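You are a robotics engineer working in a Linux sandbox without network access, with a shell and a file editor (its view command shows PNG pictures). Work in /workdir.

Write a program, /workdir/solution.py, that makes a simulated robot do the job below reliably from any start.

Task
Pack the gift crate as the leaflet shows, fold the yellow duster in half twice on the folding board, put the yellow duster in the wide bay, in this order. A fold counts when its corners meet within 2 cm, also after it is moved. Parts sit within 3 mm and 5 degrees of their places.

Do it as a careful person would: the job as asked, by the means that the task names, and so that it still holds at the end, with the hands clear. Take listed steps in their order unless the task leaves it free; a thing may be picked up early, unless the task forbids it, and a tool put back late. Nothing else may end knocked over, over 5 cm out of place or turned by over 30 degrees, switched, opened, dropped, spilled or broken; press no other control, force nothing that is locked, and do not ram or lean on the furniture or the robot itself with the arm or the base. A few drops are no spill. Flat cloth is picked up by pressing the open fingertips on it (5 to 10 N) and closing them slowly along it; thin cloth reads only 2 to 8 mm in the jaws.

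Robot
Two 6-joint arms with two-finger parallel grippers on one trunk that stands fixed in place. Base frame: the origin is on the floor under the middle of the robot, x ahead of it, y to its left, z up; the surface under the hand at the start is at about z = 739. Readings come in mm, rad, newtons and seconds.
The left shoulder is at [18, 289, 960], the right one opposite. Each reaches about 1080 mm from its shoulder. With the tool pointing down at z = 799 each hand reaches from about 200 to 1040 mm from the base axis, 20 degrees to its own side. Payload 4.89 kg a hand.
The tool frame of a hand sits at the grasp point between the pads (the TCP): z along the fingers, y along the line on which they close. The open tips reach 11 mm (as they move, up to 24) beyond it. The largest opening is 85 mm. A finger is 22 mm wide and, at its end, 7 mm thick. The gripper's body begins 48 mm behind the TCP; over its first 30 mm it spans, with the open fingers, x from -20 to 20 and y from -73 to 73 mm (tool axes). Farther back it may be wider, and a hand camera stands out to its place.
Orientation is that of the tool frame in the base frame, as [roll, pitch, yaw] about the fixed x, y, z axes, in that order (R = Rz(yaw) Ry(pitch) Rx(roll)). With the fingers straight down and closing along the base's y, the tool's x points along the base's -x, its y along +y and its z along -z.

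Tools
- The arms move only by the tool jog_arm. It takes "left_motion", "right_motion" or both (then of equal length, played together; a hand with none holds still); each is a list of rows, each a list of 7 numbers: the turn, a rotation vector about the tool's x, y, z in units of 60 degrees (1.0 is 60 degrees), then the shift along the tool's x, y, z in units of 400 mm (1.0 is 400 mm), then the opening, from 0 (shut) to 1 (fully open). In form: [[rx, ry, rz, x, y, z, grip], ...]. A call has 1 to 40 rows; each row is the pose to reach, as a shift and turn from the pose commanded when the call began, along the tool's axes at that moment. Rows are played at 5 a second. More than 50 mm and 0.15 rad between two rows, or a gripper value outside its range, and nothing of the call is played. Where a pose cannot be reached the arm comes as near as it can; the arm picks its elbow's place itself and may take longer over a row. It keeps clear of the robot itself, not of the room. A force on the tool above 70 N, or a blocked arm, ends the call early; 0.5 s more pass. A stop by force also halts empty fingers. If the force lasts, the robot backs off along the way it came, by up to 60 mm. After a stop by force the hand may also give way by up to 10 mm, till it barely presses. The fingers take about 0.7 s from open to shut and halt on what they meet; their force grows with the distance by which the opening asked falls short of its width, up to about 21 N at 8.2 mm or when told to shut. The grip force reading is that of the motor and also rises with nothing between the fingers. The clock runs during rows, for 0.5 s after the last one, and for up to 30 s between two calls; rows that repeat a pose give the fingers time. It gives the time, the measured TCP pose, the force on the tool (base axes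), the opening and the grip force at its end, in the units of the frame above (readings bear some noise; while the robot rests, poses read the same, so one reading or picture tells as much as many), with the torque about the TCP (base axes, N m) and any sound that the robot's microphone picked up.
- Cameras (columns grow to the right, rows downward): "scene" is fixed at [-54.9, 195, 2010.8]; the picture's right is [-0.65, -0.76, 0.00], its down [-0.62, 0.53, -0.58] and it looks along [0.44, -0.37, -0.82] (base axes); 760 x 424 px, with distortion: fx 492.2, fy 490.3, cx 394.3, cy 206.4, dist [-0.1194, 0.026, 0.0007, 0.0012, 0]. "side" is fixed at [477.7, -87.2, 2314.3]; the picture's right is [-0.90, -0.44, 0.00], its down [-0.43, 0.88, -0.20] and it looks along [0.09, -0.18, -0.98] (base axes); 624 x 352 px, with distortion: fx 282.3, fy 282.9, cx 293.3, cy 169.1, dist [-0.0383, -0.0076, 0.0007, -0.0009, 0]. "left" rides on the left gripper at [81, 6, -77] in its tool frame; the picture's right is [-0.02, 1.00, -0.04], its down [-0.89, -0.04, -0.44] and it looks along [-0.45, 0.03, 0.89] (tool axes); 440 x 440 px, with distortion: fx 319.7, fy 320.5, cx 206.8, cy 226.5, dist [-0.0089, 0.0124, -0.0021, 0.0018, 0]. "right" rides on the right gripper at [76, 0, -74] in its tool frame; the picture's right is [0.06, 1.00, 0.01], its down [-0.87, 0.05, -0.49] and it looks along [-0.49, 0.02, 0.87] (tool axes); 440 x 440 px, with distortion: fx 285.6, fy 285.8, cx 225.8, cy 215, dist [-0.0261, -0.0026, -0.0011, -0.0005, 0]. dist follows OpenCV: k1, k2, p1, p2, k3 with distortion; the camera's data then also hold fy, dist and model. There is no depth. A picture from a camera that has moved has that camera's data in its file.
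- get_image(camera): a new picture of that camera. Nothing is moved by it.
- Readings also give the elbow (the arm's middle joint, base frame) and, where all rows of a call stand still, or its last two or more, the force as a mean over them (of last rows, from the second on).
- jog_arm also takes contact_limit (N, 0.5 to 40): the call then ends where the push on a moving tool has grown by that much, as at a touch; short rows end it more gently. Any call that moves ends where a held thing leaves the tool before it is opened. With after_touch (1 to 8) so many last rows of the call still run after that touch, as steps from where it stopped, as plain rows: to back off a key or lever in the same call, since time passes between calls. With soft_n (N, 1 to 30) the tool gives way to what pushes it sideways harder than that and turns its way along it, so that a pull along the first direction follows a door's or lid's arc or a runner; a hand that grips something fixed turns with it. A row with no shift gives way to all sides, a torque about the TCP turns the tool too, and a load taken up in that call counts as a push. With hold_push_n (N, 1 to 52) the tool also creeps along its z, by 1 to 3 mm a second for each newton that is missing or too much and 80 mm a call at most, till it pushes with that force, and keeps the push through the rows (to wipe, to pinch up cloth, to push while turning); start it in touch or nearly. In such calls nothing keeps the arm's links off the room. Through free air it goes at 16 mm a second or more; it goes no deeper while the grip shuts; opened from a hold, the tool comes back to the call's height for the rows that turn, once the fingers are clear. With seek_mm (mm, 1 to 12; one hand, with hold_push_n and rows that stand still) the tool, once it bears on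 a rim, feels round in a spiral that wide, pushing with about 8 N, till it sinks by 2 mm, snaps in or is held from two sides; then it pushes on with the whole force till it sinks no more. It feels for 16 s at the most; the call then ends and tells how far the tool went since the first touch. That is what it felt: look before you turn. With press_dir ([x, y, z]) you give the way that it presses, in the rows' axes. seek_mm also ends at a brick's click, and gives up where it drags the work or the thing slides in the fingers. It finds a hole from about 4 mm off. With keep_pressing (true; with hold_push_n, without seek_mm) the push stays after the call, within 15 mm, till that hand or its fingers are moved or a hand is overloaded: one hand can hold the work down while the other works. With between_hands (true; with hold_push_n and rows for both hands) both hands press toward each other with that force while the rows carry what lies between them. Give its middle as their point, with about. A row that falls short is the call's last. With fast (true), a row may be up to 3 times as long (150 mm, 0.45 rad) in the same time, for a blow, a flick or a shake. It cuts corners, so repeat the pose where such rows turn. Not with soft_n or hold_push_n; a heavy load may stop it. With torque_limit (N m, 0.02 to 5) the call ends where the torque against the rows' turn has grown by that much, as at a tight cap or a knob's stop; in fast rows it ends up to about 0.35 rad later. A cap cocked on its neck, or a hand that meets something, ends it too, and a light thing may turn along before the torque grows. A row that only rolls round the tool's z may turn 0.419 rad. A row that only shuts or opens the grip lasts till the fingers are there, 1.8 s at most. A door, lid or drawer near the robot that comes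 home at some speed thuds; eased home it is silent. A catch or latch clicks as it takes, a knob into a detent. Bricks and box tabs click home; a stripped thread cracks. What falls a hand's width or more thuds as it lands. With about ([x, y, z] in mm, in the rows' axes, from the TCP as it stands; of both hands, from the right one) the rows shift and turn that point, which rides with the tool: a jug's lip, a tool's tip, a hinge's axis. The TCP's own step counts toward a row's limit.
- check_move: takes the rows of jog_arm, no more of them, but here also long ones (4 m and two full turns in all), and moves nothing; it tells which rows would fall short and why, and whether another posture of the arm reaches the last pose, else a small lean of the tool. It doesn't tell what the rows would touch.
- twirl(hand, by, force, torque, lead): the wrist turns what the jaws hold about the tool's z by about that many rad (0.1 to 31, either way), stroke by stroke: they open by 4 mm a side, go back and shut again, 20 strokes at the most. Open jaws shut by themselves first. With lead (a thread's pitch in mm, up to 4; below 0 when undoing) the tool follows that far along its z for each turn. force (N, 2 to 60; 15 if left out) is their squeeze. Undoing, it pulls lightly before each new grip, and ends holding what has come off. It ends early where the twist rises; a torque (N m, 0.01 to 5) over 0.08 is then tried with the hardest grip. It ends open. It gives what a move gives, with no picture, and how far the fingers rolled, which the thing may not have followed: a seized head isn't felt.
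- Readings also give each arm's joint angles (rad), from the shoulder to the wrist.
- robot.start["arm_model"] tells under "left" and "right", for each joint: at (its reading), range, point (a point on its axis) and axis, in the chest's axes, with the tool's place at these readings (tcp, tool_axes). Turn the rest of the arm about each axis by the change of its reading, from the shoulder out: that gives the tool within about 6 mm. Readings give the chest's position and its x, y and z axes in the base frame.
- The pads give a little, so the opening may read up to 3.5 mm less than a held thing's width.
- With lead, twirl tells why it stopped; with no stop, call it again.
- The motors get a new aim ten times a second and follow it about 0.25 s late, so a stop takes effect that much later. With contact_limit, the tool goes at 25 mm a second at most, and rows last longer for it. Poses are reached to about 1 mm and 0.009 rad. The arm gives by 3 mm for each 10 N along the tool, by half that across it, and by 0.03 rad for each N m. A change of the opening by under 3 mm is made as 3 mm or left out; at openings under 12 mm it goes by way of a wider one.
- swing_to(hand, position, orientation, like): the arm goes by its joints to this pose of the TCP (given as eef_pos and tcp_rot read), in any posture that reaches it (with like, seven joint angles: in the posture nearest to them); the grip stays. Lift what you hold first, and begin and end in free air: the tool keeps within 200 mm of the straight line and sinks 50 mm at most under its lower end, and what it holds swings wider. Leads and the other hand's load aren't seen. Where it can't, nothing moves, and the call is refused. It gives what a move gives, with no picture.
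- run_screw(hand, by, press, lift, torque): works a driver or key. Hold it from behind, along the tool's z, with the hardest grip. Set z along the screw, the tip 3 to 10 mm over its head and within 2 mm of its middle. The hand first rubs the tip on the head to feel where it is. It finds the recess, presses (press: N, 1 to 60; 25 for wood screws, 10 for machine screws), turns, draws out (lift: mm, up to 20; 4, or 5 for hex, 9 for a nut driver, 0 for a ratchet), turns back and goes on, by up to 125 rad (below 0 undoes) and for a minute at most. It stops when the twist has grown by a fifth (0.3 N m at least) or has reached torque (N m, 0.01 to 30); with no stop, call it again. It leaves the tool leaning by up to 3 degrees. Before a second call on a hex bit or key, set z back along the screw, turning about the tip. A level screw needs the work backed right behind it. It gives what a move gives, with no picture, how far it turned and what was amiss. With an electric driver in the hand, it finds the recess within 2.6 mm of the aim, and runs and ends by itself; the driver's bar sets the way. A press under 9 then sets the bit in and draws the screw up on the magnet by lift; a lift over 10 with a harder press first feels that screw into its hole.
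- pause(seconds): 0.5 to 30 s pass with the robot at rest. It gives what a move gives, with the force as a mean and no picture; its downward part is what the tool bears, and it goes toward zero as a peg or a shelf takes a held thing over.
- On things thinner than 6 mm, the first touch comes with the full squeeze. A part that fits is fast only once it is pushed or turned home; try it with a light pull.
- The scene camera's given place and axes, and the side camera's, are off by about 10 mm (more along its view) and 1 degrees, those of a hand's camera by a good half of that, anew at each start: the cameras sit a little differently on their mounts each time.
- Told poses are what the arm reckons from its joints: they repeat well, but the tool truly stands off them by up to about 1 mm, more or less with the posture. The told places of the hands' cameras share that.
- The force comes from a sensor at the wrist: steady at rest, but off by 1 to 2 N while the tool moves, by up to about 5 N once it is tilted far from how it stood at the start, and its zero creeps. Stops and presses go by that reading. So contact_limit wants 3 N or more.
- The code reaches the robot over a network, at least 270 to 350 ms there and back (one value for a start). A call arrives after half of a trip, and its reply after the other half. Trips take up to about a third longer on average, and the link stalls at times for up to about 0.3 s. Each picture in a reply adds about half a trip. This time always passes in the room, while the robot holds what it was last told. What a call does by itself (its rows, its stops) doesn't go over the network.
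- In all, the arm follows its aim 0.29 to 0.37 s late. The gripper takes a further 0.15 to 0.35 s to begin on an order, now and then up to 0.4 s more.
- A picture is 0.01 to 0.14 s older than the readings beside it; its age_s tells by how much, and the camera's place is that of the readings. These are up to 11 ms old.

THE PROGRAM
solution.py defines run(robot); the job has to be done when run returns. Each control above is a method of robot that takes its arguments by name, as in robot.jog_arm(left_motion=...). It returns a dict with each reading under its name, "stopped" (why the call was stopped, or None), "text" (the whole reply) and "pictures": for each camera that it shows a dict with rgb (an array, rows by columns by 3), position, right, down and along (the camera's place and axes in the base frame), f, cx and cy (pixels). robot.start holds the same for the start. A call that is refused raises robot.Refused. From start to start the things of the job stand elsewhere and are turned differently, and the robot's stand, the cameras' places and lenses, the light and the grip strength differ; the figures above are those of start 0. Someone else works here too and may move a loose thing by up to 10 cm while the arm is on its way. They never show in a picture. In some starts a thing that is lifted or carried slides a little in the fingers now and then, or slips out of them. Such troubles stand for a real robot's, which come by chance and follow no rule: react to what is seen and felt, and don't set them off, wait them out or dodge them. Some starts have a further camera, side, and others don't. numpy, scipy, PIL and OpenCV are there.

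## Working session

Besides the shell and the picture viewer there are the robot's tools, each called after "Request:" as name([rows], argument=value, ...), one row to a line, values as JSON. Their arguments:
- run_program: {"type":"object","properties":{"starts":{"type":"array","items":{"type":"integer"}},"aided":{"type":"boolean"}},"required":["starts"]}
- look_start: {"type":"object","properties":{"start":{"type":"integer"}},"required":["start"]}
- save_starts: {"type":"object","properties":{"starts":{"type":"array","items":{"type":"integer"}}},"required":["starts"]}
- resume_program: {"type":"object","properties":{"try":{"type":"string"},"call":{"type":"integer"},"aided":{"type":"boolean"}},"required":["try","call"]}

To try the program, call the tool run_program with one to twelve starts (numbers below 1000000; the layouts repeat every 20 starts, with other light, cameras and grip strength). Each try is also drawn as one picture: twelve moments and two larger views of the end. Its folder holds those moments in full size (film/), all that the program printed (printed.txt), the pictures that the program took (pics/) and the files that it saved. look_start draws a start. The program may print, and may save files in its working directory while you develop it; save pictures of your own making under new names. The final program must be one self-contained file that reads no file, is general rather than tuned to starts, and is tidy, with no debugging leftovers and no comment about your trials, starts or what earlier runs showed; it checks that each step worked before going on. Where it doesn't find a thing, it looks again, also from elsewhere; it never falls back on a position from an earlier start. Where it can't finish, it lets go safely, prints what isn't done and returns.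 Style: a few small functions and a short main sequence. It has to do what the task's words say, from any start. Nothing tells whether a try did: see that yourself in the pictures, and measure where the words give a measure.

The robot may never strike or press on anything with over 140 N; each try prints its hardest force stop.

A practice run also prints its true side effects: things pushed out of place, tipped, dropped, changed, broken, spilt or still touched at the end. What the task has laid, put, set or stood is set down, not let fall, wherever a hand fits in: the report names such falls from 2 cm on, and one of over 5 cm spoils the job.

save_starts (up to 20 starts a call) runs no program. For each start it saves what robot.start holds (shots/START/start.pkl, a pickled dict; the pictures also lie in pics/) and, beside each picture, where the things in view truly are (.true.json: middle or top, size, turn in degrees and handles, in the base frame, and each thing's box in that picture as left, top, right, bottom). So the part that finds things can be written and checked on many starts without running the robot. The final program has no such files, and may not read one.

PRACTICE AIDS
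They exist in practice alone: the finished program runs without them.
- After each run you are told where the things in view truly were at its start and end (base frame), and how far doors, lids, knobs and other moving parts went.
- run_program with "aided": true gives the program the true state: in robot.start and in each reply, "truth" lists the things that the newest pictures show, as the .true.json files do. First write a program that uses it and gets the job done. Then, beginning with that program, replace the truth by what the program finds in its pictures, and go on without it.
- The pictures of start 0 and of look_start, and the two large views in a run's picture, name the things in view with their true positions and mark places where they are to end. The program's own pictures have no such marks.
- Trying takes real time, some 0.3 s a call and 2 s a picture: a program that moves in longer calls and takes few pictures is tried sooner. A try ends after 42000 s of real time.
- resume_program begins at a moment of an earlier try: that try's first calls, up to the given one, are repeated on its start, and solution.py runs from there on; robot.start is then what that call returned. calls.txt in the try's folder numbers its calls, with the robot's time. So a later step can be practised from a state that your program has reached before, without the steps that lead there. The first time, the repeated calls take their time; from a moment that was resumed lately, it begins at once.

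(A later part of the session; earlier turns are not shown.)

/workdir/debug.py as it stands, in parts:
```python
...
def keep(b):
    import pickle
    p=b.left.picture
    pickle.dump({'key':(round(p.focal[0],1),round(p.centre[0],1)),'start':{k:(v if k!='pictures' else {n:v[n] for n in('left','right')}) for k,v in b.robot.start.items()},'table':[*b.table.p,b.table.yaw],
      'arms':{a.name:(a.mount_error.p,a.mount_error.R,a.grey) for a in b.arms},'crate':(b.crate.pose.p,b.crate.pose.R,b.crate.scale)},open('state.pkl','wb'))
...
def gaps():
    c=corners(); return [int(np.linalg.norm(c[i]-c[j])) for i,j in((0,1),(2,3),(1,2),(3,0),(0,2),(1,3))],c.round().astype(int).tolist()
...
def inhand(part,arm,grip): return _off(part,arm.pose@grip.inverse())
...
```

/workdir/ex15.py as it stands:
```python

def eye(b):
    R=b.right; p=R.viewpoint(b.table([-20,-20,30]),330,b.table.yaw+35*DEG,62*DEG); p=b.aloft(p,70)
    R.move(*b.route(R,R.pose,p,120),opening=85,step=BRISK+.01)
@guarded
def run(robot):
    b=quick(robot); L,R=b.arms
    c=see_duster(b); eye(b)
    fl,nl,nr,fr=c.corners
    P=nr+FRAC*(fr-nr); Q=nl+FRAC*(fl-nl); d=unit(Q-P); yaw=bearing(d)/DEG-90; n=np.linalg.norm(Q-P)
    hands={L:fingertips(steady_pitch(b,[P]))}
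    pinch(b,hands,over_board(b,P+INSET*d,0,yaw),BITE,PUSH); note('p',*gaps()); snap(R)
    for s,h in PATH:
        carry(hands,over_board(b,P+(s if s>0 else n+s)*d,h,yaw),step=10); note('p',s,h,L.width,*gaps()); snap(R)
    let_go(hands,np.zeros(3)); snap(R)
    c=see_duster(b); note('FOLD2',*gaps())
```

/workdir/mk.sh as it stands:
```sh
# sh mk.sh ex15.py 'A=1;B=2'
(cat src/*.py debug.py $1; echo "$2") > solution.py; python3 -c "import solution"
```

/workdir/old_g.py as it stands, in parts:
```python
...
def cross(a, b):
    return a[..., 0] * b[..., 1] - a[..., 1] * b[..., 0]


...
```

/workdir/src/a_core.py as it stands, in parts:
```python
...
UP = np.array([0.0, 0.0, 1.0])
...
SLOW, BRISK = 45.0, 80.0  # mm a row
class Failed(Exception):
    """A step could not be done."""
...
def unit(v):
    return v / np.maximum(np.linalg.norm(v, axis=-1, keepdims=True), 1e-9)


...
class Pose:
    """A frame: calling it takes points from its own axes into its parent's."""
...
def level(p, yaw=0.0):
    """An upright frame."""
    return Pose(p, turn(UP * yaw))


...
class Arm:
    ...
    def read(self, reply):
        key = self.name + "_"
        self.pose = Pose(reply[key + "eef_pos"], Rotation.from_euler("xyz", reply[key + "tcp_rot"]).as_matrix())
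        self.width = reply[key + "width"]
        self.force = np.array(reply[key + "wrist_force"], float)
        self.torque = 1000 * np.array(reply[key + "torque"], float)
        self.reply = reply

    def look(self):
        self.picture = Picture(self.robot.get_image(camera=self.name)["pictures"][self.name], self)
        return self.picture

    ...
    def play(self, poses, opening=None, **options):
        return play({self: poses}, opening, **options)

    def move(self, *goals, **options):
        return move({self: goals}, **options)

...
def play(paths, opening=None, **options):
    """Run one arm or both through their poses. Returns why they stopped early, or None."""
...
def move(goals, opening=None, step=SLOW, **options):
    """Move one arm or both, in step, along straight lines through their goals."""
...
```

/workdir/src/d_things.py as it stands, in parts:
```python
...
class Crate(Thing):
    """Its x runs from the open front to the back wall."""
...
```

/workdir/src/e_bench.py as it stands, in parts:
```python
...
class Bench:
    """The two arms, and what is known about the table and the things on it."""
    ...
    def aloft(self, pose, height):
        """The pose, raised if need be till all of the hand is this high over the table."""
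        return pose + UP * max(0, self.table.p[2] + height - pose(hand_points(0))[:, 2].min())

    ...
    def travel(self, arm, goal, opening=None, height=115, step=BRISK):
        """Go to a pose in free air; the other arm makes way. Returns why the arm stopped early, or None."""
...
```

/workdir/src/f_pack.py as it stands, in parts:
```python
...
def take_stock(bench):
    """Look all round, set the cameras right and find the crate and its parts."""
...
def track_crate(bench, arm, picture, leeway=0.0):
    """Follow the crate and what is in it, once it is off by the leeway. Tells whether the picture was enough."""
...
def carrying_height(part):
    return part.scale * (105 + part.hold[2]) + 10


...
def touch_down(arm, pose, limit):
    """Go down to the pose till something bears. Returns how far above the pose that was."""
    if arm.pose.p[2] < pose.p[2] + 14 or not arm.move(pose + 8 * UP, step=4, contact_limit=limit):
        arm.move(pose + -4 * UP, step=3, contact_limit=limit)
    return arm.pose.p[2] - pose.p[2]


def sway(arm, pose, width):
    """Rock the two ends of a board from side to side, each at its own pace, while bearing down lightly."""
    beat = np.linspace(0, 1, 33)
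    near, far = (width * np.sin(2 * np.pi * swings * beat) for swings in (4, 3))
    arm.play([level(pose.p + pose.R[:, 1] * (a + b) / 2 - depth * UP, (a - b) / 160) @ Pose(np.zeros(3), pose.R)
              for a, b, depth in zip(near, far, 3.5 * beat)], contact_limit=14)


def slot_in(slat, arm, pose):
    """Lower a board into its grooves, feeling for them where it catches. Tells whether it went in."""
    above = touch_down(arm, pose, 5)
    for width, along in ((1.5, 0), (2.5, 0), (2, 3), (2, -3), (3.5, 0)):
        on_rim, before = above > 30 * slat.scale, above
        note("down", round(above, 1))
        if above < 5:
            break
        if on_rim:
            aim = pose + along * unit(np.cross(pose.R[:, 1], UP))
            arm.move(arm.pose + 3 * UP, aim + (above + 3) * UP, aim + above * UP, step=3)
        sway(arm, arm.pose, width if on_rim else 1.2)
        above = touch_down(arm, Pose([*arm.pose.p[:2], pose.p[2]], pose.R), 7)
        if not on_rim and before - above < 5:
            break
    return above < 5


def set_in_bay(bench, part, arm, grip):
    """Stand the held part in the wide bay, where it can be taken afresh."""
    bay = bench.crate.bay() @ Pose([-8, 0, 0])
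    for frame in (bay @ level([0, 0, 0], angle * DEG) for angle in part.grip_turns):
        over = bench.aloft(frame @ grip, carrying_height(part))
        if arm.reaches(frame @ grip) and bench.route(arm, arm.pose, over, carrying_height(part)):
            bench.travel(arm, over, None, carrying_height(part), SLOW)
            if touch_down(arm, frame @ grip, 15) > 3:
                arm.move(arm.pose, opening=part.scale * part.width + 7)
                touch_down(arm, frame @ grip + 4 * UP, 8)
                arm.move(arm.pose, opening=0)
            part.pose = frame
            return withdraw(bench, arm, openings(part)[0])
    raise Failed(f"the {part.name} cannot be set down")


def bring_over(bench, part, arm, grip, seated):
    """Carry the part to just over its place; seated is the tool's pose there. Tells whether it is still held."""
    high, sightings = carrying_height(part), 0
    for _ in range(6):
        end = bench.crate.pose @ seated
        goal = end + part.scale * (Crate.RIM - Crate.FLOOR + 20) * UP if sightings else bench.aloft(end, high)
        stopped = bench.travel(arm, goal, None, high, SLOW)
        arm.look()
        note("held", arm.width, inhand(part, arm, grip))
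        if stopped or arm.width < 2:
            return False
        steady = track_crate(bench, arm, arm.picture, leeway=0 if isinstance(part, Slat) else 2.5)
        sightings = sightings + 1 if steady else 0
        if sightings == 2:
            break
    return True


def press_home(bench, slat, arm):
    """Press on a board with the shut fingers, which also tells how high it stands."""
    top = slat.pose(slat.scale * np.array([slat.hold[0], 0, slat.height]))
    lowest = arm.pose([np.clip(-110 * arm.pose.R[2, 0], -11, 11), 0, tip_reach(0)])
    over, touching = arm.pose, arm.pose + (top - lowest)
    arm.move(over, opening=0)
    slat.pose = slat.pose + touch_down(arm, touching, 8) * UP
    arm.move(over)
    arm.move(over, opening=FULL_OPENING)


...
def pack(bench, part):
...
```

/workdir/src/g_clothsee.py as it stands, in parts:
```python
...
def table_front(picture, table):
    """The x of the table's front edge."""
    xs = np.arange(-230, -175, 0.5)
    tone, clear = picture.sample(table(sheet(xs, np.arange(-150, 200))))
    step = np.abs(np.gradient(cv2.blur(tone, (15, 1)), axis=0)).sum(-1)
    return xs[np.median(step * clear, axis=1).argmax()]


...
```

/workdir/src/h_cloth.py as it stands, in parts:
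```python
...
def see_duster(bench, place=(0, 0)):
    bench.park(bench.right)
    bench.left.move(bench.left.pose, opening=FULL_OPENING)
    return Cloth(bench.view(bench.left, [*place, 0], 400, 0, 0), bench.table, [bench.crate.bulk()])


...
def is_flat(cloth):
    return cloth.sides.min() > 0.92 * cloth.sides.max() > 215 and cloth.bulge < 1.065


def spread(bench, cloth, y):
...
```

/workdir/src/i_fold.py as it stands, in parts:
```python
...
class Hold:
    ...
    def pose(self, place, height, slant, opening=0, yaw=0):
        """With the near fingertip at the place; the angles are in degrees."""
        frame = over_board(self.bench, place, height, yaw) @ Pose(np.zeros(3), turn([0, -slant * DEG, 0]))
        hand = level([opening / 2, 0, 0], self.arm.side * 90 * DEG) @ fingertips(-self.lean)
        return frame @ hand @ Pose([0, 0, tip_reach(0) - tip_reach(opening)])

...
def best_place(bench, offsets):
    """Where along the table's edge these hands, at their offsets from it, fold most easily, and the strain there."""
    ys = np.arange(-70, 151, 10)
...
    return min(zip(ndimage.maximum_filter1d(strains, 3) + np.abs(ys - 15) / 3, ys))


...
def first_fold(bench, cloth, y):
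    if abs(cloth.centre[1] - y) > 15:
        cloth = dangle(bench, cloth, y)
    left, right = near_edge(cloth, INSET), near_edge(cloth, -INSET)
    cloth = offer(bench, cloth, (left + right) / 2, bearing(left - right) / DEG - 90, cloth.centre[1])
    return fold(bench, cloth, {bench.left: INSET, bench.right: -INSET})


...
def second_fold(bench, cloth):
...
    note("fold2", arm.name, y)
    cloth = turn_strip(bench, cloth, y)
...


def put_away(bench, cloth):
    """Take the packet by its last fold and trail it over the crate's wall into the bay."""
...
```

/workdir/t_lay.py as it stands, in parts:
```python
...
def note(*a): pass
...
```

```bash
cd /workdir && cat src/g_clothsee.py src/h_cloth.py src/i_fold.py
```

```text
# ---------------------------------------------------------------- seeing the duster

FIRM_HALF = BOARD_HALF - 13  # a fingertip chatters on the board's very edge


def toward(degrees):
    return heading(degrees * DEG)[:2]


def table_front(picture, table):
    """The x of the table's front edge."""
    xs = np.arange(-230, -175, 0.5)
    tone, clear = picture.sample(table(sheet(xs, np.arange(-150, 200))))
    step = np.abs(np.gradient(cv2.blur(tone, (15, 1)), axis=0)).sum(-1)
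    return xs[np.median(step * clear, axis=1).argmax()]


class Cloth:
    """The duster's outline from above, in table axes, with the tightest box round it and its corners."""

    def __init__(self, picture, table, hidden=()):
        points = sheet(np.arange(-280, 280), np.arange(-260, 340), BOARD_TOP + 3)
        tone, clear = picture.sample(table(points))
        red, blue = np.moveaxis(chroma(cv2.GaussianBlur(tone, (0, 0), 1) - picture.owner.grey), -1, 0)
        yellow = clear & (red > 0.02) & (blue < -0.25)
        for box in hidden:
            yellow &= ~box.hides(table(points), picture.pose.p)
        labels, count = ndimage.label(ndimage.binary_opening(yellow, iterations=2))
        on_board = np.abs(points[..., :2]).max(-1) < BOARD_HALF
        sizes = ndimage.sum(on_board, labels, np.arange(1, count + 1))
        if not count or sizes.max() < 3000:
            raise Failed("the duster is not to be seen on the folding board")
        self.mask = ndimage.binary_fill_holes(labels == 1 + sizes.argmax())
        self.points, self.depth = points[..., :2], ndimage.distance_transform_edt(self.mask)
        self.area, self.centre = self.mask.sum(), self.points[self.mask].mean(0)
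        trace = max(cv2.findContours(np.uint8(self.mask), cv2.RETR_EXTERNAL, cv2.CHAIN_APPROX_NONE)[0], key=len)
        self.outline = ndimage.gaussian_filter1d(self.points[trace[:, 0, 1], trace[:, 0, 0]], 2, axis=0, mode="wrap")
        middle, size, angle = cv2.minAreaRect(np.float32(self.outline))
        self.middle, self.yaw = np.array(middle), 10 + wrap(angle - 10, 90)
        self.size = np.roll(size, round((angle - self.yaw) / 90))
        self.fill = self.area / self.size.prod()
        self.corners = np.array([self.tip(self.yaw + angle) for angle in (45, 135, 225, 315)])
        self.sides = np.linalg.norm(self.corners - np.roll(self.corners, -1, 0), axis=1)
        self.bulge = self.area / max(cv2.contourArea(np.float32(self.corners)), 1)

    def tip(self, direction):
        """The point that juts out most that way."""
        jut = self.outline - (np.roll(self.outline, 20, 0) + np.roll(self.outline, -20, 0)) / 2
        return self.outline[((self.outline + 1.5 * jut) @ toward(direction)).argmax()]

    def along_edge(self, corner, distance, direction):
        """Of the outline's points at this distance from a corner, the one that lies farthest that way."""
        miss = np.abs(np.linalg.norm(self.outline - corner, axis=1) - distance)
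        return self.outline[(self.outline @ toward(direction) - 20 * miss).argmax()]

    def foothold(self, target, yaw=0, bite=0, margin=9):
        """The place nearest to the target where both fingertips stand well on the cloth and on the board."""
        firm = (self.depth >= margin) & (np.abs(self.points).max(-1) < FIRM_HALF)
        finger = np.round(toward(yaw + 90) * bite / 2).astype(int)
        places = self.points[firm & np.roll(firm, finger, (0, 1)) & np.roll(firm, -finger, (0, 1))]
        return places[np.linalg.norm(places - target, axis=1).argmin()]

    def midline(self, direction):
        """The ends of the line that halves the cloth and runs about that way."""
        middles = (self.corners + np.roll(self.corners, -1, 0)) / 2
        first = (unit(middles - np.roll(middles, 2, 0)) @ toward(direction)).argmax()
        return middles[first], middles[first - 2]


# ---------------------------------------------------------------- handling cloth

def see_duster(bench, place=(0, 0)):
    bench.park(bench.right)
    bench.left.move(bench.left.pose, opening=FULL_OPENING)
    return Cloth(bench.view(bench.left, [*place, 0], 400, 0, 0), bench.table, [bench.crate.bulk()])


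def over_board(bench, place, height=0, yaw=0):
    """An upright frame this high over the folding board; the place and the yaw, in degrees, are in table axes."""
    return bench.table @ level([*place, BOARD_TOP + height], yaw * DEG)


def fingertips(pitch):
    """The tool's pose with its shut fingertips standing on the origin, tipped forward by so many degrees."""
    pose = tool([0, 0, 0], 0, pitch * DEG)
    return pose + -pose.R @ [np.clip(pitch / 2, -8, 8), 0, tip_reach(0)]


def steady_pitch(bench, places):
    """An upright hand chatters when it presses close to its own shoulder, so there it leans away from it."""
    farthest = np.linalg.norm(np.array(places) - bench.table.local(bench.left.base)[:2], axis=1).max()
    return np.interp(farthest, [680, 870], [-33, 0])


def tip_load(arm):
    """The upward force on the fingertips, and by how much the one on the tool's +y side bears more than the other."""
    torque = arm.torque - np.cross(arm.pose.R[:, 2] * tip_reach(arm.opening), arm.force)
    return np.array([arm.force[2], torque @ np.cross(arm.pose.R[:, 1], UP) / (arm.opening / 2 + 4)])


def press(grips, push):
    """Set the fingertips down and load them evenly, to about this many newtons a hand."""
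    move({arm: [pose + 8 * UP] * 4 for arm, pose in grips.items()}, step=20)
    free = {arm: tip_load(arm) for arm in grips}
    goals = {arm: pose + UP * (tip_reach(arm.opening) - tip_reach(0) + 1 - 0.25 * push) for arm, pose in grips.items()}
    for _ in range(8):
        move({arm: [pose] * 4 for arm, pose in goals.items()}, step=5)
        lack = {arm: ([push, 0] + free[arm] - tip_load(arm)) * [1, arm.opening > 20] for arm in grips}
        if all((np.abs(v) < [1.5 + 0.12 * push, 1 + 0.15 * push]).all() for v in lack.values()):
            break
        for arm, (force, lean) in lack.items():
            tip = arm.pose([0, 0, tip_reach(arm.opening)])
            roll = turn(np.cross(arm.pose.R[:, 1], UP) * np.clip(-0.022 * lean / push, -0.03, 0.03))
            goals[arm] = Pose(tip, roll) @ (arm.pose + -tip) + -UP * np.clip(0.33 * force, -4, 5)
    note("  load", _, *[(tip_load(arm) - free[arm]).round() for arm in grips])


def insist(goals, opening=None, step=12):
    """A move that goes on when a fold of the cloth drops off the fingers."""
    for _ in range(3):
        stopped = move(goals, opening, step)
        if not stopped or "left the tool" not in stopped:
            return


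def approach(bench, arm, pose, opening):
    way = bench.route(arm, arm.pose, pose, 115 if bench.parked(arm) else 30)
    if way is None or arm.move(*way, opening=opening, step=BRISK + 0.01):
        raise Failed(f"the {arm.name} hand does not get to the duster")


def within_reach(arm, pose):
    """The pose, leant about its fingertips toward the arm's shoulder or away from it, as far as is needed."""
    tip = pose([0, 0, tip_reach(0)])
    axis = unit(np.cross(tip - arm.base, UP)) * np.sign(np.linalg.norm(tip - arm.base) - 600)
    for angle in np.arange(0, 56) * DEG:
        leant = Pose(tip, turn(axis * angle)) @ (pose + -tip)
        if arm.reaches(leant) and arm.posture(leant)[1] > 200:
            return leant
    raise Failed(f"the work lies out of the {arm.name} hand's reach")


# ---------------------------------------------------------------- spreading the duster

def slide(bench, stages, opening, push):
    """Press the left fingertips on the cloth and slide it through stages of place and yaw."""
    arm, hand = bench.left, fingertips(steady_pitch(bench, [place for place, _ in stages]))
    start, *way = (over_board(bench, place, 0, yaw) @ hand for place, yaw in stages)
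    approach(bench, arm, start + 38 * UP, opening)
    press({arm: start}, push)
    sunk = arm.pose.p - start.p
    for pose in way:
        insist({arm: [pose + sunk]})
    insist({arm: [arm.pose + 40 * UP]}, step=20)
    return see_duster(bench, np.multiply(stages[-1][0], [0.45, 0.35]) - [25, 0])


def pull(bench, cloth, place, *way, twist=0):
    """Draw the cloth along a way by a place on its edge; press further in if it does not follow."""
    yaws = np.linspace(-twist / 2, twist / 2, 1 + len(way))
    for margin in (12, 20, 28):
        start, before = cloth.foothold(place, margin=margin), cloth
        cloth = slide(bench, list(zip((start, *way), yaws)), 0, 6)
        if np.linalg.norm(cloth.centre - before.centre) > 0.15 * np.linalg.norm(way[-1] - start) - 10:
            break
    return cloth


def draw_out(bench, cloth):
    """Pull the heap by its left side toward the front, so that this edge trails out straight."""
    near_half = cloth.outline[cloth.outline[:, 0] < cloth.centre[0] + 10]
    cloth = pull(bench, cloth, near_half[(near_half @ toward(92)).argmax()], [-FIRM_HALF, 135])
    return pull(bench, cloth, cloth.along_edge(cloth.tip(135), 70, 60), [-FIRM_HALF, 140])


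def quarter_turn(bench, cloth):
    """Bring the left edge round to the far side and pull it straight."""
    cloth = pull(bench, cloth, cloth.along_edge(cloth.tip(135), 175, 70), [100, 120], [135, 60], [125, -70])
    return pull(bench, cloth, cloth.tip(70), [125, 138])


def dangle(bench, cloth, y):
    """Hold the far side and pay the rest out over the table's edge, where it falls open; then draw it back."""
    corner = cloth.tip(50)
    along = unit(cloth.along_edge(corner, 170, -20) - corner)
    yaw = bearing(along) / DEG + 90
    place = cloth.foothold(corner + 132 * along - 48 * toward(yaw), yaw, 88)
    return slide(bench, [(place, yaw), ([0, y], 0), ([-FIRM_HALF, y], -2), ([-60, y], -2), ([45, y], 0)], 80, 14)


def is_flat(cloth):
    return cloth.sides.min() > 0.92 * cloth.sides.max() > 215 and cloth.bulge < 1.065


def spread(bench, cloth, y):
    if cloth.area < 45000:
        cloth = draw_out(bench, cloth)
    for turned in (True, False, True, False, True, True, False):
        cloth = dangle(bench, quarter_turn(bench, cloth) if turned else cloth, np.clip(y, 5, 35))
        note("ROUND", *gaps())
        if is_flat(cloth):
            break
    return cloth


# ---------------------------------------------------------------- folding the duster

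OVERHANG, BITE = 23, 14  # how far an edge is slid past the table's, and how much of it the jaws take
INSET, LONE_INSET = 30, 52  # from a corner to the jaws, with two hands and with one
WIDE = 72  # the jaws' opening as they go round the edge
TRUNK = Box(Pose([0, 0, 0]), [-300, -530, 700], [180, 530, 820])


class Hold:
    """A hand that takes an edge of the cloth by its faces at this y; it leans out to its own side and slants back."""

    def __init__(self, bench, arm, y, lean, slant):
        self.bench, self.arm, self.lean, self.slant = bench, arm, lean, slant
        self.place = np.array([bench.front - 4, y])

    def pose(self, place, height, slant, opening=0, yaw=0):
        """With the near fingertip at the place; the angles are in degrees."""
        frame = over_board(self.bench, place, height, yaw) @ Pose(np.zeros(3), turn([0, -slant * DEG, 0]))
        hand = level([opening / 2, 0, 0], self.arm.side * 90 * DEG) @ fingertips(-self.lean)
        return frame @ hand @ Pose([0, 0, tip_reach(0) - tip_reach(opening)])

    def scoop(self, opening=WIDE):
        """The way down in front of the table and up under the cloth."""
        low, slant = max(-33, 11 - WIDE * np.sin(self.slant * DEG)), self.slant
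        stops = ((26, 20, 25), (24, -28, min(slant, 38)), ((48 - slant) / 5, low, slant), (0, -4, slant))
        return [self.pose(self.place - [out, 0], height, slant, opening) for out, height, slant in stops]

    def is_free(self, pose, opening):
        arm, hand = self.arm, pose(hand_points(opening))
        shoulder = Box(Pose(self.bench.other(arm).base), [-130, -130, -160], [130, 130, 40], 130)
        return (arm.reaches(pose) and arm.posture(pose)[1] > 178
                and all(box.distance(arm.spheres(pose)).min() > 30 for box in (TRUNK, shoulder))
                and all(box.distance(hand).min() > 5 for thing in self.bench.others(None) for box in thing.solids()))

    def can_scoop(self):
        return all(self.is_free(pose, WIDE) for pose in self.scoop())

    def lowest_slant(self, place, height, slant):
        """The first slant, from this one up, at which the hand gets to the place."""
        return next((s for s in range(slant, 50, 5) if self.is_free(self.pose(place, height, s), 16)), 99)

    def strain(self):
        """How awkward it is to take the edge and lay it on the far one."""
        if not self.can_scoop():
            return 999
        return self.lowest_slant(self.place + [245, 0], 14, -30) + 1.5 * (48 - self.slant)


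def holds_at(bench, arm, y, leans=(30, 45, 15, 0)):
    return [Hold(bench, arm, y, lean, slant) for lean in leans for slant in (48, 40, 32)]


def reach_out(bench, holds):
    """Bring the hand to the table's edge for the first of these holds that the arm can manage."""
    for hold in filter(Hold.can_scoop, holds):
        arm, stops = hold.arm, hold.scoop()
        way = bench.route(arm, arm.pose, stops[0], 115)
        if way and arm.can_follow(way + [pose for a, b in zip(stops, stops[1:]) for pose in arm.line(a, b, 3)]):
            arm.move(*way, opening=WIDE, step=BRISK + 0.01)
            note("hold", arm.name, round(hold.place[1]), hold.lean, hold.slant)
            return hold
    raise Failed("no hand gets at the duster's edge")


def make_room(bench, arms):
    """An arm that is not needed goes aside; the left one far enough back to turn its shoulder out of the way."""
    bench.left.rest = tool(bench.table([-790, bench.table.local(bench.left.base)[1] + 400, 300]), 120 * DEG)
    for arm in set(bench.arms) - set(arms):
        bench.park(arm)


def best_place(bench, offsets):
    """Where along the table's edge these hands, at their offsets from it, fold most easily, and the strain there."""
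    ys = np.arange(-70, 151, 10)
    strains = [sum(min(map(Hold.strain, holds_at(bench, arm, y + off))) for arm, off in offsets.items()) for y in ys]
    return min(zip(ndimage.maximum_filter1d(strains, 3) + np.abs(ys - 15) / 3, ys))


def near_edge(cloth, inset):
    """The point of the near edge this far from its left corner, or from its right one if below 0."""
    return cloth.along_edge(cloth.corners[1 if inset > 0 else 2], abs(inset), 180 + 45 * np.sign(inset))


def offer(bench, cloth, edge, yaw, y, opening=72):
    """Slide the cloth out of this yaw till a point of its edge juts over the table's, with the cloth's middle at y."""
    goal = bench.front - OVERHANG
    ahead = 6 - FIRM_HALF - goal + (edge - cloth.centre) @ toward(yaw)
    grip = cloth.foothold(cloth.centre + ahead * toward(yaw), yaw, opening + 8)
    x = goal + (grip - edge) @ toward(yaw)
    note("edge", edge, round(yaw))
    return slide(bench, [(grip, yaw), ([(grip[0] + x) / 2, y], 0), ([x, y], 0)], opening, 12)


def take_edge(holds):
    """Tells whether every hand got the cloth."""
    move({hold.arm: hold.scoop()[1:] for hold in holds}, step=12)
    watch()
    widths = np.r_[np.linspace(WIDE, 0, 9)[1:], 0, 0]
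    play({hold.arm: [hold.scoop(width)[-1] for width in widths] for hold in holds}, widths)
    note("took", [hold.arm.width for hold in holds], *gaps()); watch()
    return all(hold.arm.width > 0.4 for hold in holds)


def turn_over(bench, goals):
    """Carry the held edge over like a page, so that the lower half stays put, and let go."""
    def go(share, height, slant, step):
        poses = {}
        for hold, goal in goals.items():
            place = hold.place + share * (goal - hold.place)
            poses[hold.arm] = [hold.pose(place, height, min(hold.lowest_slant(place, height, slant), 48))]
        insist(poses, step=step)
        note("p", share, [hold.arm.width for hold in goals], *gaps())

    for stage in TURN:
        go(*stage, 10)
    watch()
    insist({hold.arm: [hold.arm.pose] for hold in goals}, 16)
    go(1.09, 22, -30, 5)
    go(1.05, 70, 0, 15)
    watch()
    return see_duster(bench, [-50, np.mean(list(goals.values()), 0)[1]])


def fold(bench, cloth, insets):
    """Lay the near edge on the far one. Each hand takes it this far from the left corner, or from the right if below 0."""
    far_left, near_left, near_right, far_right = cloth.corners
    goals = {}
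    make_room(bench, insets)
    for arm, inset in insets.items():
        near, far = (near_left, far_left) if inset > 0 else (near_right, far_right)
        goals[reach_out(bench, sorted(holds_at(bench, arm, near[1] - inset), key=Hold.strain))] = far - [BITE, inset]
    take_edge(goals)
    return turn_over(bench, goals)


def first_fold(bench, cloth, y):
    if abs(cloth.centre[1] - y) > 15:
        cloth = dangle(bench, cloth, y)
    left, right = near_edge(cloth, INSET), near_edge(cloth, -INSET)
    cloth = offer(bench, cloth, (left + right) / 2, bearing(left - right) / DEG - 90, cloth.centre[1])
    return fold(bench, cloth, {bench.left: INSET, bench.right: -INSET})


def lengthwise(cloth):
    """The direction of the once-folded cloth, in degrees."""
    return bearing(np.subtract(*cloth.midline(20))) / DEG


def turn_strip(bench, cloth, y):
    """Pull the once-folded cloth round by its ends till it lies along x with its open side on the right."""
    cloth = pull(bench, cloth, cloth.midline(80)[0], [60, 120], [135, y / 2 + 40], twist=-40)
    note("turn", *gaps())
    for x in (-140, 135, -140, 135, -140):
        end = cloth.midline(200 if x < 0 else 20)[0]
        cloth = pull(bench, cloth, end, [x, y] + (end - [x, y]) * [0.5, 0.15], [x, y], twist=-lengthwise(cloth))
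        note("turn", *gaps())
        if x < 0 and all(abs(end[1] - y) < 26 for end in cloth.midline(0)):
            break
    return cloth


def second_fold(bench, cloth):
    (_, y), arm = min(((best_place(bench, {arm: -15}), arm) for arm in bench.arms[::-1]), key=lambda plan: plan[0])
    note("fold2", arm.name, y)
    cloth = turn_strip(bench, cloth, y)
    return fold(bench, offer(bench, cloth, near_edge(cloth, -LONE_INSET), lengthwise(cloth), y), {arm: -LONE_INSET})


def put_away(bench, cloth):
    """Take the packet by its last fold and trail it over the crate's wall into the bay."""
    cloth = offer(bench, cloth, cloth.midline(180)[0], cloth.yaw, -35, 36)
    make_room(bench, [bench.right])
    hold = reach_out(bench, holds_at(bench, bench.right, cloth.middle[1] - 10, leans=(0, 12, 25)))
    bay = bench.table.inverse() @ bench.crate.bay()
    take_edge([hold])
    tail, end = hold.place + [90, 0], BITE - cloth.size[0] / 2 - 3
    way = [hold.pose(tail - 72 * toward(yaw), 70, 32, 0, yaw) for yaw in np.linspace(0, 90 + bay.yaw / DEG, 5)]
    way += [hold.pose(bay([5, y, 0])[:2], height, slant, 0, 90 + bay.yaw / DEG)
            for y, height, slant in ((110, 64, 35), (55, 62, 35), (5, 44, 35), (-30, 29, 25), (end, 17, 3))]
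    for pose in way:
        insist({hold.arm: [within_reach(hold.arm, pose)]}, step=10)
        note("c", hold.arm.width, *gaps())
    watch()
    insist({hold.arm: [hold.arm.pose]}, 18)
    insist({hold.arm: [hold.arm.pose + 40 * UP]}, step=5)
    hold.arm.move(bench.aloft(hold.arm.pose, 115))
    hold.arm.move(hold.arm.pose, opening=FULL_OPENING)
    return bench.view(hold.arm, bay.p, 300, 60, 0)
```

```bash
cd /workdir && cat debug.py; for f in ex11.py ex19.py ex20.py ex23.py ex24.py last.sh csum.sh psum.py; do echo "=== $f"; cat $f; done
```

```text
# ---- development hooks
import json as _json, sys as _sys
np.set_printoptions(precision=2,suppress=True,linewidth=200)
LOG={'looks':[],'notes':[]}; STATE={}
def note(*a):
    b=STATE.get('bench'); t=max(x.reply['t'] for x in b.arms) if b else 0
    open('notes.txt','a').write(f'{t:.0f} '+' '.join(str(x) for x in a).replace('array','').replace('np.float64','')+'\n')
def _look(self):
    r=self.robot.get_image(camera=self.name); f=_sys._getframe(1); names=[]
    while f and len(names)<6: names.append(f.f_code.co_name); f=f.f_back
    b=STATE.get('bench')
    LOG['looks'].append({'arm':self.name,'width':self.width,'by':names,'tag':STATE.get('tag'),'truth':r.get('truth'),'t':self.reply['t'],
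        'err':[self.mount_error.p.tolist(),self.mount_error.R.tolist()],'grey':list(map(float,self.grey)),'mount':[self.mount.p.tolist(),self.mount.R.tolist()],
        'table':[*b.table.p,b.table.yaw] if b and b.table else None})
    _json.dump(LOG,open('log.json','w'))
    self.picture=Picture(r['pictures'][self.name],self); return self.picture
Arm.look=_look
_init=Bench.__init__
def _i(self,robot): _init(self,robot); STATE['bench']=self
Bench.__init__=_i
_play=play
def play(paths,opening=None,**o):
    s=_play(paths,opening,**o)
    for a,p in paths.items():
        e=a.pose.p-p[-1].p
        if (s and 'changed by' not in s) or (not s and np.linalg.norm(e)>7 and 'hold_push_n' not in o): note('!!',a.name,s,e,_sys._getframe(2).f_code.co_name,_sys._getframe(3).f_code.co_name)
    t=next(iter(paths)).reply['text']
    for l in t.split('\n'):
        if 'sound' in l or 'heard' in l or 'out of reach' in l: note('>>',l.replace('out of reach, approached as far as the arm can','OOR')[:200])
    return s
def true(name):
    for l in LOG['looks'][::-1]:
        T=[t for t in l['truth'] or [] if name in t['name']]
        if T: return T
def quick(robot):
    import pickle
    d=robot.get_image(camera='left')['pictures']['left']; q=pickle.load(open('/workdir/cal/quick.pkl','rb'))[round(d['f'],1),round(d['cx'],1)]
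    class Rb:
        start=pickle.load(open(f'/workdir/shots/{q["s"]}/start.pkl','rb'))
        def __getattr__(s,n): return getattr(robot,n)
    b=Bench(Rb()); r=robot.pause(seconds=.5); b.table=level(q['table'][:3],q['table'][3]); STATE['s']=q['s']; STATE['T']=q['T']
    for a in b.arms: a.read(r); a.opening=min(a.width,85); a.mount_error=Pose(*q['err'][a.name]); a.grey=q['grey'][a.name]
    c=[t for t in q['T'] if 'crate' in t['name']][0]; s=c['size'][0]/176; F=level([*c['centre'][:2],b.table.p[2]],(c['yaw']+90)*DEG)
    class C:
        bulk=lambda _:Box(F,[-158*s,-95*s,0],[158*s,95*s,50*s]); bay=lambda _:F@Pose([-56*s,0,5.5*s])
    b.crate=C(); return b
def keep(b):
    import pickle
    p=b.left.picture
    pickle.dump({'key':(round(p.focal[0],1),round(p.centre[0],1)),'start':{k:(v if k!='pictures' else {n:v[n] for n in('left','right')}) for k,v in b.robot.start.items()},'table':[*b.table.p,b.table.yaw],
      'arms':{a.name:(a.mount_error.p,a.mount_error.R,a.grey) for a in b.arms},'crate':(b.crate.pose.p,b.crate.pose.R,b.crate.scale)},open('state.pkl','wb'))
def again(robot):
    import pickle,glob
    d=robot.get_image(camera='left')['pictures']['left']
    q=next(q for q in (pickle.load(open(f,'rb')) for f in sorted(glob.glob('/workdir/runs/*/state.pkl'))[::-1]) if q['key']==(round(d['f'],1),round(d['cx'],1)))
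    class Rb:
        start=q['start']
        def __getattr__(s,n): return getattr(robot,n)
    b=Bench(Rb()); r=robot.pause(seconds=.5); b.table=level(q['table'][:3],q['table'][3])
    for a in b.arms: a.read(r); a.opening=min(a.width,85)*(a.width>6); a.mount_error=Pose(*q['arms'][a.name][:2]); a.grey=q['arms'][a.name][2]
    b.crate=Crate(); b.crate.pose=Pose(*q['crate'][:2]); b.crate.scale=q['crate'][2]
    for p in b.parts: p.scale=b.crate.scale; p.pose=seat_of(b,p); b.packed.append(p)
    return b
def corners():
    b=STATE['bench']; T=[t for t in max((a.reply for a in b.arms),key=lambda r:r['t']).get('truth') or [] if 'duster' in t['name']] or true('duster')
    return b.table.local(T[0]['own_corners'])
def snap(*arms):
    for a in arms: a.look()
    note('snap',corners().round().astype(int).tolist(),[a.width for a in arms])
def watch():
    b=STATE['bench']
    for a in STATE.get('eye',()): a.look()
def eye(b,target=(-60,-100,30),dist=480,yaw=55,slant=60):
    R=b.right; p=R.viewpoint(b.table(target),dist,b.table.yaw+yaw*DEG,slant*DEG); p=b.aloft(p,110)
    R.move(*b.route(R,R.pose,p,130),opening=85,step=BRISK+.01); STATE['eye']=1
def gaps():
    c=corners(); return [int(np.linalg.norm(c[i]-c[j])) for i,j in((0,1),(2,3),(1,2),(3,0),(0,2),(1,3))],c.round().astype(int).tolist()
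def legs(t,arms):
    b=STATE['bench']; c=corners(); out=[]
    for a in arms:
        p=b.table.local(a.pose([0,0,24])); d=np.linalg.norm(c-p,axis=1); i=sorted(np.argsort(d)[:4//len(arms)]); out+=[a.name[0],{int(k):int(round(d[k])) for k in i},a.width,'F',int(a.force[2])]
    note(t,*out,*([c.round().astype(int).tolist()] if 'hang' in t else []))
_see=see_duster
def see_duster(b,*a):
    c=_see(b,*a); note('  see',true('duster')[0]['lies_open'],c.size.round(),round(c.bulge,3),round(c.yaw),c.sides.round().astype(int)); return c
def _truth():
    b=STATE['bench']; r=max((a.reply for a in b.arms),key=lambda r:r['t']); l=LOG['looks'][-1]
    return (l['truth'] if l['t']>=r['t'] else r.get('truth')) or []
def _near(part,p):
    T=[t for t in _truth() if {'long divider':'long pale','short divider':'short dark'}.get(part.name,part.name) in t['name']]
    return min(T,key=lambda t:np.linalg.norm(t['centre']-p)) if T else None
def _off(part,F):
    h=(part.RIM if isinstance(part,Crate) else part.height)*part.scale/2; t=_near(part,F([0,0,h]))
    if not t: return 'unseen'
    return '(%.1f %.1f %.1f y%.0f t%d)'%(*(F.local(t['centre'])-[0,0,h]),wrap(t['yaw']-F.yaw/DEG,90)*(not isinstance(part,Round)),t['tilt'])
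def err(part): return _off(part,part.pose)
def inhand(part,arm,grip): return _off(part,arm.pose@grip.inverse())
def seat_err(part):
    b=STATE['bench']; t=_near(b.crate,b.crate.pose.p)
    return _off(part,seat_of(b,part)+np.r_[t['centre'][:2]-b.crate.pose.p[:2],0]) if t else 'no crate'
def guarded(f):
    def run(robot):
        try: f(robot)
        except Exception:
            import traceback; note("CRASH",[(f.name,f.lineno) for f in traceback.extract_tb(_sys.exc_info()[2])][1:],repr(_sys.exc_info()[1]))
    return run
=== ex11.py

@guarded
def run(robot):
    b=Bench(robot); take_stock(b); note('SWAY',1,b.crate.scale,err(b.crate))
    for part in b.parts: pack(b,part)
    note('PACKED')
=== ex19.py

@guarded
def run(robot):
    b=Bench(robot); take_stock(b); keep(b)
    for p in b.parts:
        try: pack(b,p)
        except Failed as e: note('FAILED',e)
    keep(b); note('PACKED')
    c=spread(b,see_duster(b)); note('FLAT',is_flat(c))
=== ex20.py

TURN=((.2,48,20),(.5,92,-10),(.8,50,-30),(1,14,-30))
@guarded
def run(robot):
    b=again(robot); L,R=b.arms; STATE['eye']=[L,R]
    c=see_duster(b,[-70,0]); b.front=table_front(L.picture,b.table); y=best_place(b,{L:100,R:-100})[1]; note('front',b.front,y,c.centre)
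    c=first_fold(b,c,y); note('FOLD1',*gaps())
=== ex23.py

TURN=((.2,48,20),(.5,92,-10),(.8,50,-30),(1,16,-30))
@guarded
def run(robot):
    b=again(robot); L,R=b.arms; STATE['eye']=[L]
    c=see_duster(b,[-70,0]); b.front=table_front(L.picture,b.table)
    c=second_fold(b,c); note('FOLD2',*gaps())
    STATE['eye']=[R]; put_away(b,c); note('END',*gaps())
=== ex24.py

@guarded
def run(robot):
    b=again(robot); L,R=b.arms
    c=see_duster(b,[-70,0]); b.front=table_front(L.picture,b.table)
    STATE['eye']=[R]; put_away(b,c); note('END',*gaps())
=== last.sh
# sh last.sh SCALE N
d=$(ls -d runs/* | tail -1); echo $d; grep -v -e 'left the tool' -e '  load' $d/notes.txt | cut -c1-200; grep get_image $d/calls.txt | tail -$2 | cut -d' ' -f1 | xargs; python3 t_side.py $1 $2 $(basename $d)
=== csum.sh
# sh csum.sh 039 [pattern]
for d in runs/$1*; do echo "== $d rounds $(grep -c ROUND $d/notes.txt)"; grep -v 'left the tool.*insist slide' $d/notes.txt | grep -E "${2:-!!|>>|CRASH|pinched|laid|FOLD|SLID|BAY}" | cut -c1-170; done
=== psum.py
# compact summary of packing runs: per part  ARMpitch|max in-hand error|down|true seat error ; plus all unusual lines
import sys,re,glob,numpy as np
num=lambda s:[float(x) for x in re.findall(r'-?\d+\.?\d*',s[s.rindex('('):])] if '(' in s else [0]*5
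for d in sorted(glob.glob(f'runs/{sys.argv[1]}*')):
    out=[]; odd=[]; cs=[]; ps=[]; name=''
    for l in open(d+'/notes.txt'):
        w=l.split()
        if len(w)<2 or not w[0].isdigit(): odd.append(l.strip()[:110]); continue
        k=w[1]
        if k=='PACKED': out.append('t='+w[0]); break
        if k=='PLAN': name=w[2]; out.append(' '+w[2][:2]+w[-2][0].upper())
        elif k=='down' and len(w)==3:
            if float(w[2])>4: out.append('~%d,'%float(w[2]))
        elif k in('grip','held','down'):
            e=num(l)
            if k=='down' and (np.linalg.norm(e[:3])>4 or e[4]>2 or abs(float(w[2]))>3) or (k=='grip' and w[2]!='None'): odd.append(name+': '+l.strip()[:110])
        elif k=='SET': e=num(l); out.append('%.1f'%np.linalg.norm(e[:2])+('/z%d'%e[2] if abs(e[2])>3 else '')+('/y%d'%e[3] if abs(e[3])>2 else '')+('/t%d'%e[4] if e[4]>1 else ''))
        elif k=='home': out.append('h%s'%w[2])
        elif k=='crate': cs.append(float(w[2]))
        elif k=='confirm':
            ps.append(float(w[2]))
            if float(w[2])<.33 or np.linalg.norm(num(l)[:2])>2.3: odd.append(name+': '+l.strip())
        elif k=='spot':
            ps.append(float(w[-1]))
            if out: odd.append(l.strip())
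        elif k not in('slots','SWAY'): odd.append(l.strip()[:330 if k=="CRASH" else 120])
    print(d[5:],''.join(out),'| min crate %.2f part %.2f'%(min(cs+[1]),min(ps+[1])))
    for o in odd[:int(sys.argv[2]) if len(sys.argv)>2 else 14]: print('     ',o)
```

```bash
cd /workdir && python3 - <<'E'
import re
p='src/f_pack.py'; s=open(p).read()
old=s[s.index('def sway('):s.index('def set_in_bay')]
new='''def sway(arm, pose, width):
    """Rock the two ends of a board from side to side, each at its own pace, while bearing down lightly."""
    beat = np.r_[np.linspace(0, 1, 33), 1, 1]
    near, far = (width * np.sin(2 * np.pi * swings * beat) for swings in (4, 3))
    arm.play([level(pose.p + pose.R[:, 1] * (a + b) / 2 - depth * UP, (a - b) / 160) @ Pose(np.zeros(3), pose.R)
              for a, b, depth in zip(near, far, 3.5 * beat)], contact_limit=14)


def board_load(arm):
    """The upward force on the held board, and the force at one of its ends that would tilt it as hard."""
    return np.array([arm.force[2], arm.torque @ arm.pose.R[:, 1] / 80])


def slot_in(slat, arm, pose):
    """Lower a board into its grooves, feeling for them where it catches. Tells whether it went in."""
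    free, above = board_load(arm), touch_down(arm, pose, 5)
    for width, along in ((2, 0), (3, 0), (2, 3), (2, -3), (4, 0)):
        on_rim, before = above > 30 * slat.scale, above
        note("down", round(above, 1))
        note("  load", board_load(arm) - free)
        if above < 5:
            break
        if on_rim:
            aim = pose + along * unit(np.cross(pose.R[:, 1], UP))
            arm.move(arm.pose + 6 * UP, aim + (above + 3) * UP, aim + above * UP, step=3)
        sway(arm, arm.pose, width if on_rim else 1.2)
        note("  load", board_load(arm) - free)
        if on_rim and np.abs(board_load(arm) - free).max() > 3:
            continue
        above = touch_down(arm, Pose([*arm.pose.p[:2], pose.p[2]], pose.R), 7)
        if not on_rim and before - above < 5:
            break
    return above < 5


'''
s=s.replace(old,new)
old=s[s.index('def bring_over('):s.index('def press_home')]
new='''def bring_over(bench, part, arm, grip, seated):
    """Carry the part to just over its place; seated is the tool's pose there. Tells whether it is still held."""
    high, low = carrying_height(part), part.scale * (Crate.RIM - Crate.FLOOR + 20) * UP
    aside, sightings = [25 * (seated.p[0] < 0), 0, 0], 0  # keeps the crate's front in view
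    for _ in range(6):
        end = bench.crate.pose @ (seated + aside)
        stopped = bench.travel(arm, end + low if sightings else bench.aloft(end, high), None, high, SLOW)
        arm.look()
        note("held", arm.width, inhand(part, arm, grip))
        if stopped or arm.width < 2:
            return False
        steady = track_crate(bench, arm, arm.picture, leeway=0 if isinstance(part, Slat) else 2.5)
        sightings = sightings + 1 if steady else 0
        if sightings == 2:
            return not arm.move(*[bench.crate.pose @ seated + low] * 3, step=10)
    raise Failed("the crate does not keep still")


'''
s=s.replace(old,new)
open(p,'w').write(s)
p='src/i_fold.py'; s=open(p).read()
s=s.replace('''TRUNK = Box''','''TURN = ((0.2, 48, 20), (0.5, 92, -10), (0.8, 50, -30), (1, 16, -30))  # the edge's way: share, height and slant
TRUNK = Box''')
open(p,'w').write(s)
E
cat > src/j_main.py <<'E'


# ---------------------------------------------------------------- the job

def fold_duster(bench):
    cloth = see_duster(bench, [-70, 0])
    bench.front = table_front(bench.left.picture, bench.table)
    y = best_place(bench, {bench.left: 100, bench.right: -100})[1]
    cloth = spread(bench, see_duster(bench), y)
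    note("FLAT", is_flat(cloth), bench.front, y)
    cloth = first_fold(bench, cloth, y)
    note("FOLD1", *gaps())
    cloth = second_fold(bench, cloth)
    note("FOLD2", *gaps())
    return cloth
E
cat > ex25.py <<'E'

@guarded
def run(robot):
    b=Bench(robot); take_stock(b); keep(b)
    for p in b.parts:
        try: pack(b,p)
        except Failed as e: note('FAILED',e)
    keep(b); note('PACKED'); STATE['eye']=b.arms
    put_away(b,fold_duster(b)); note('END',*gaps())
E
sh mk.sh ex25.py ''; nproc; free -g | head -2
```

```text
2
               total        used        free      shared  buff/cache   available
Mem:               3           0           3           0           0           3
```

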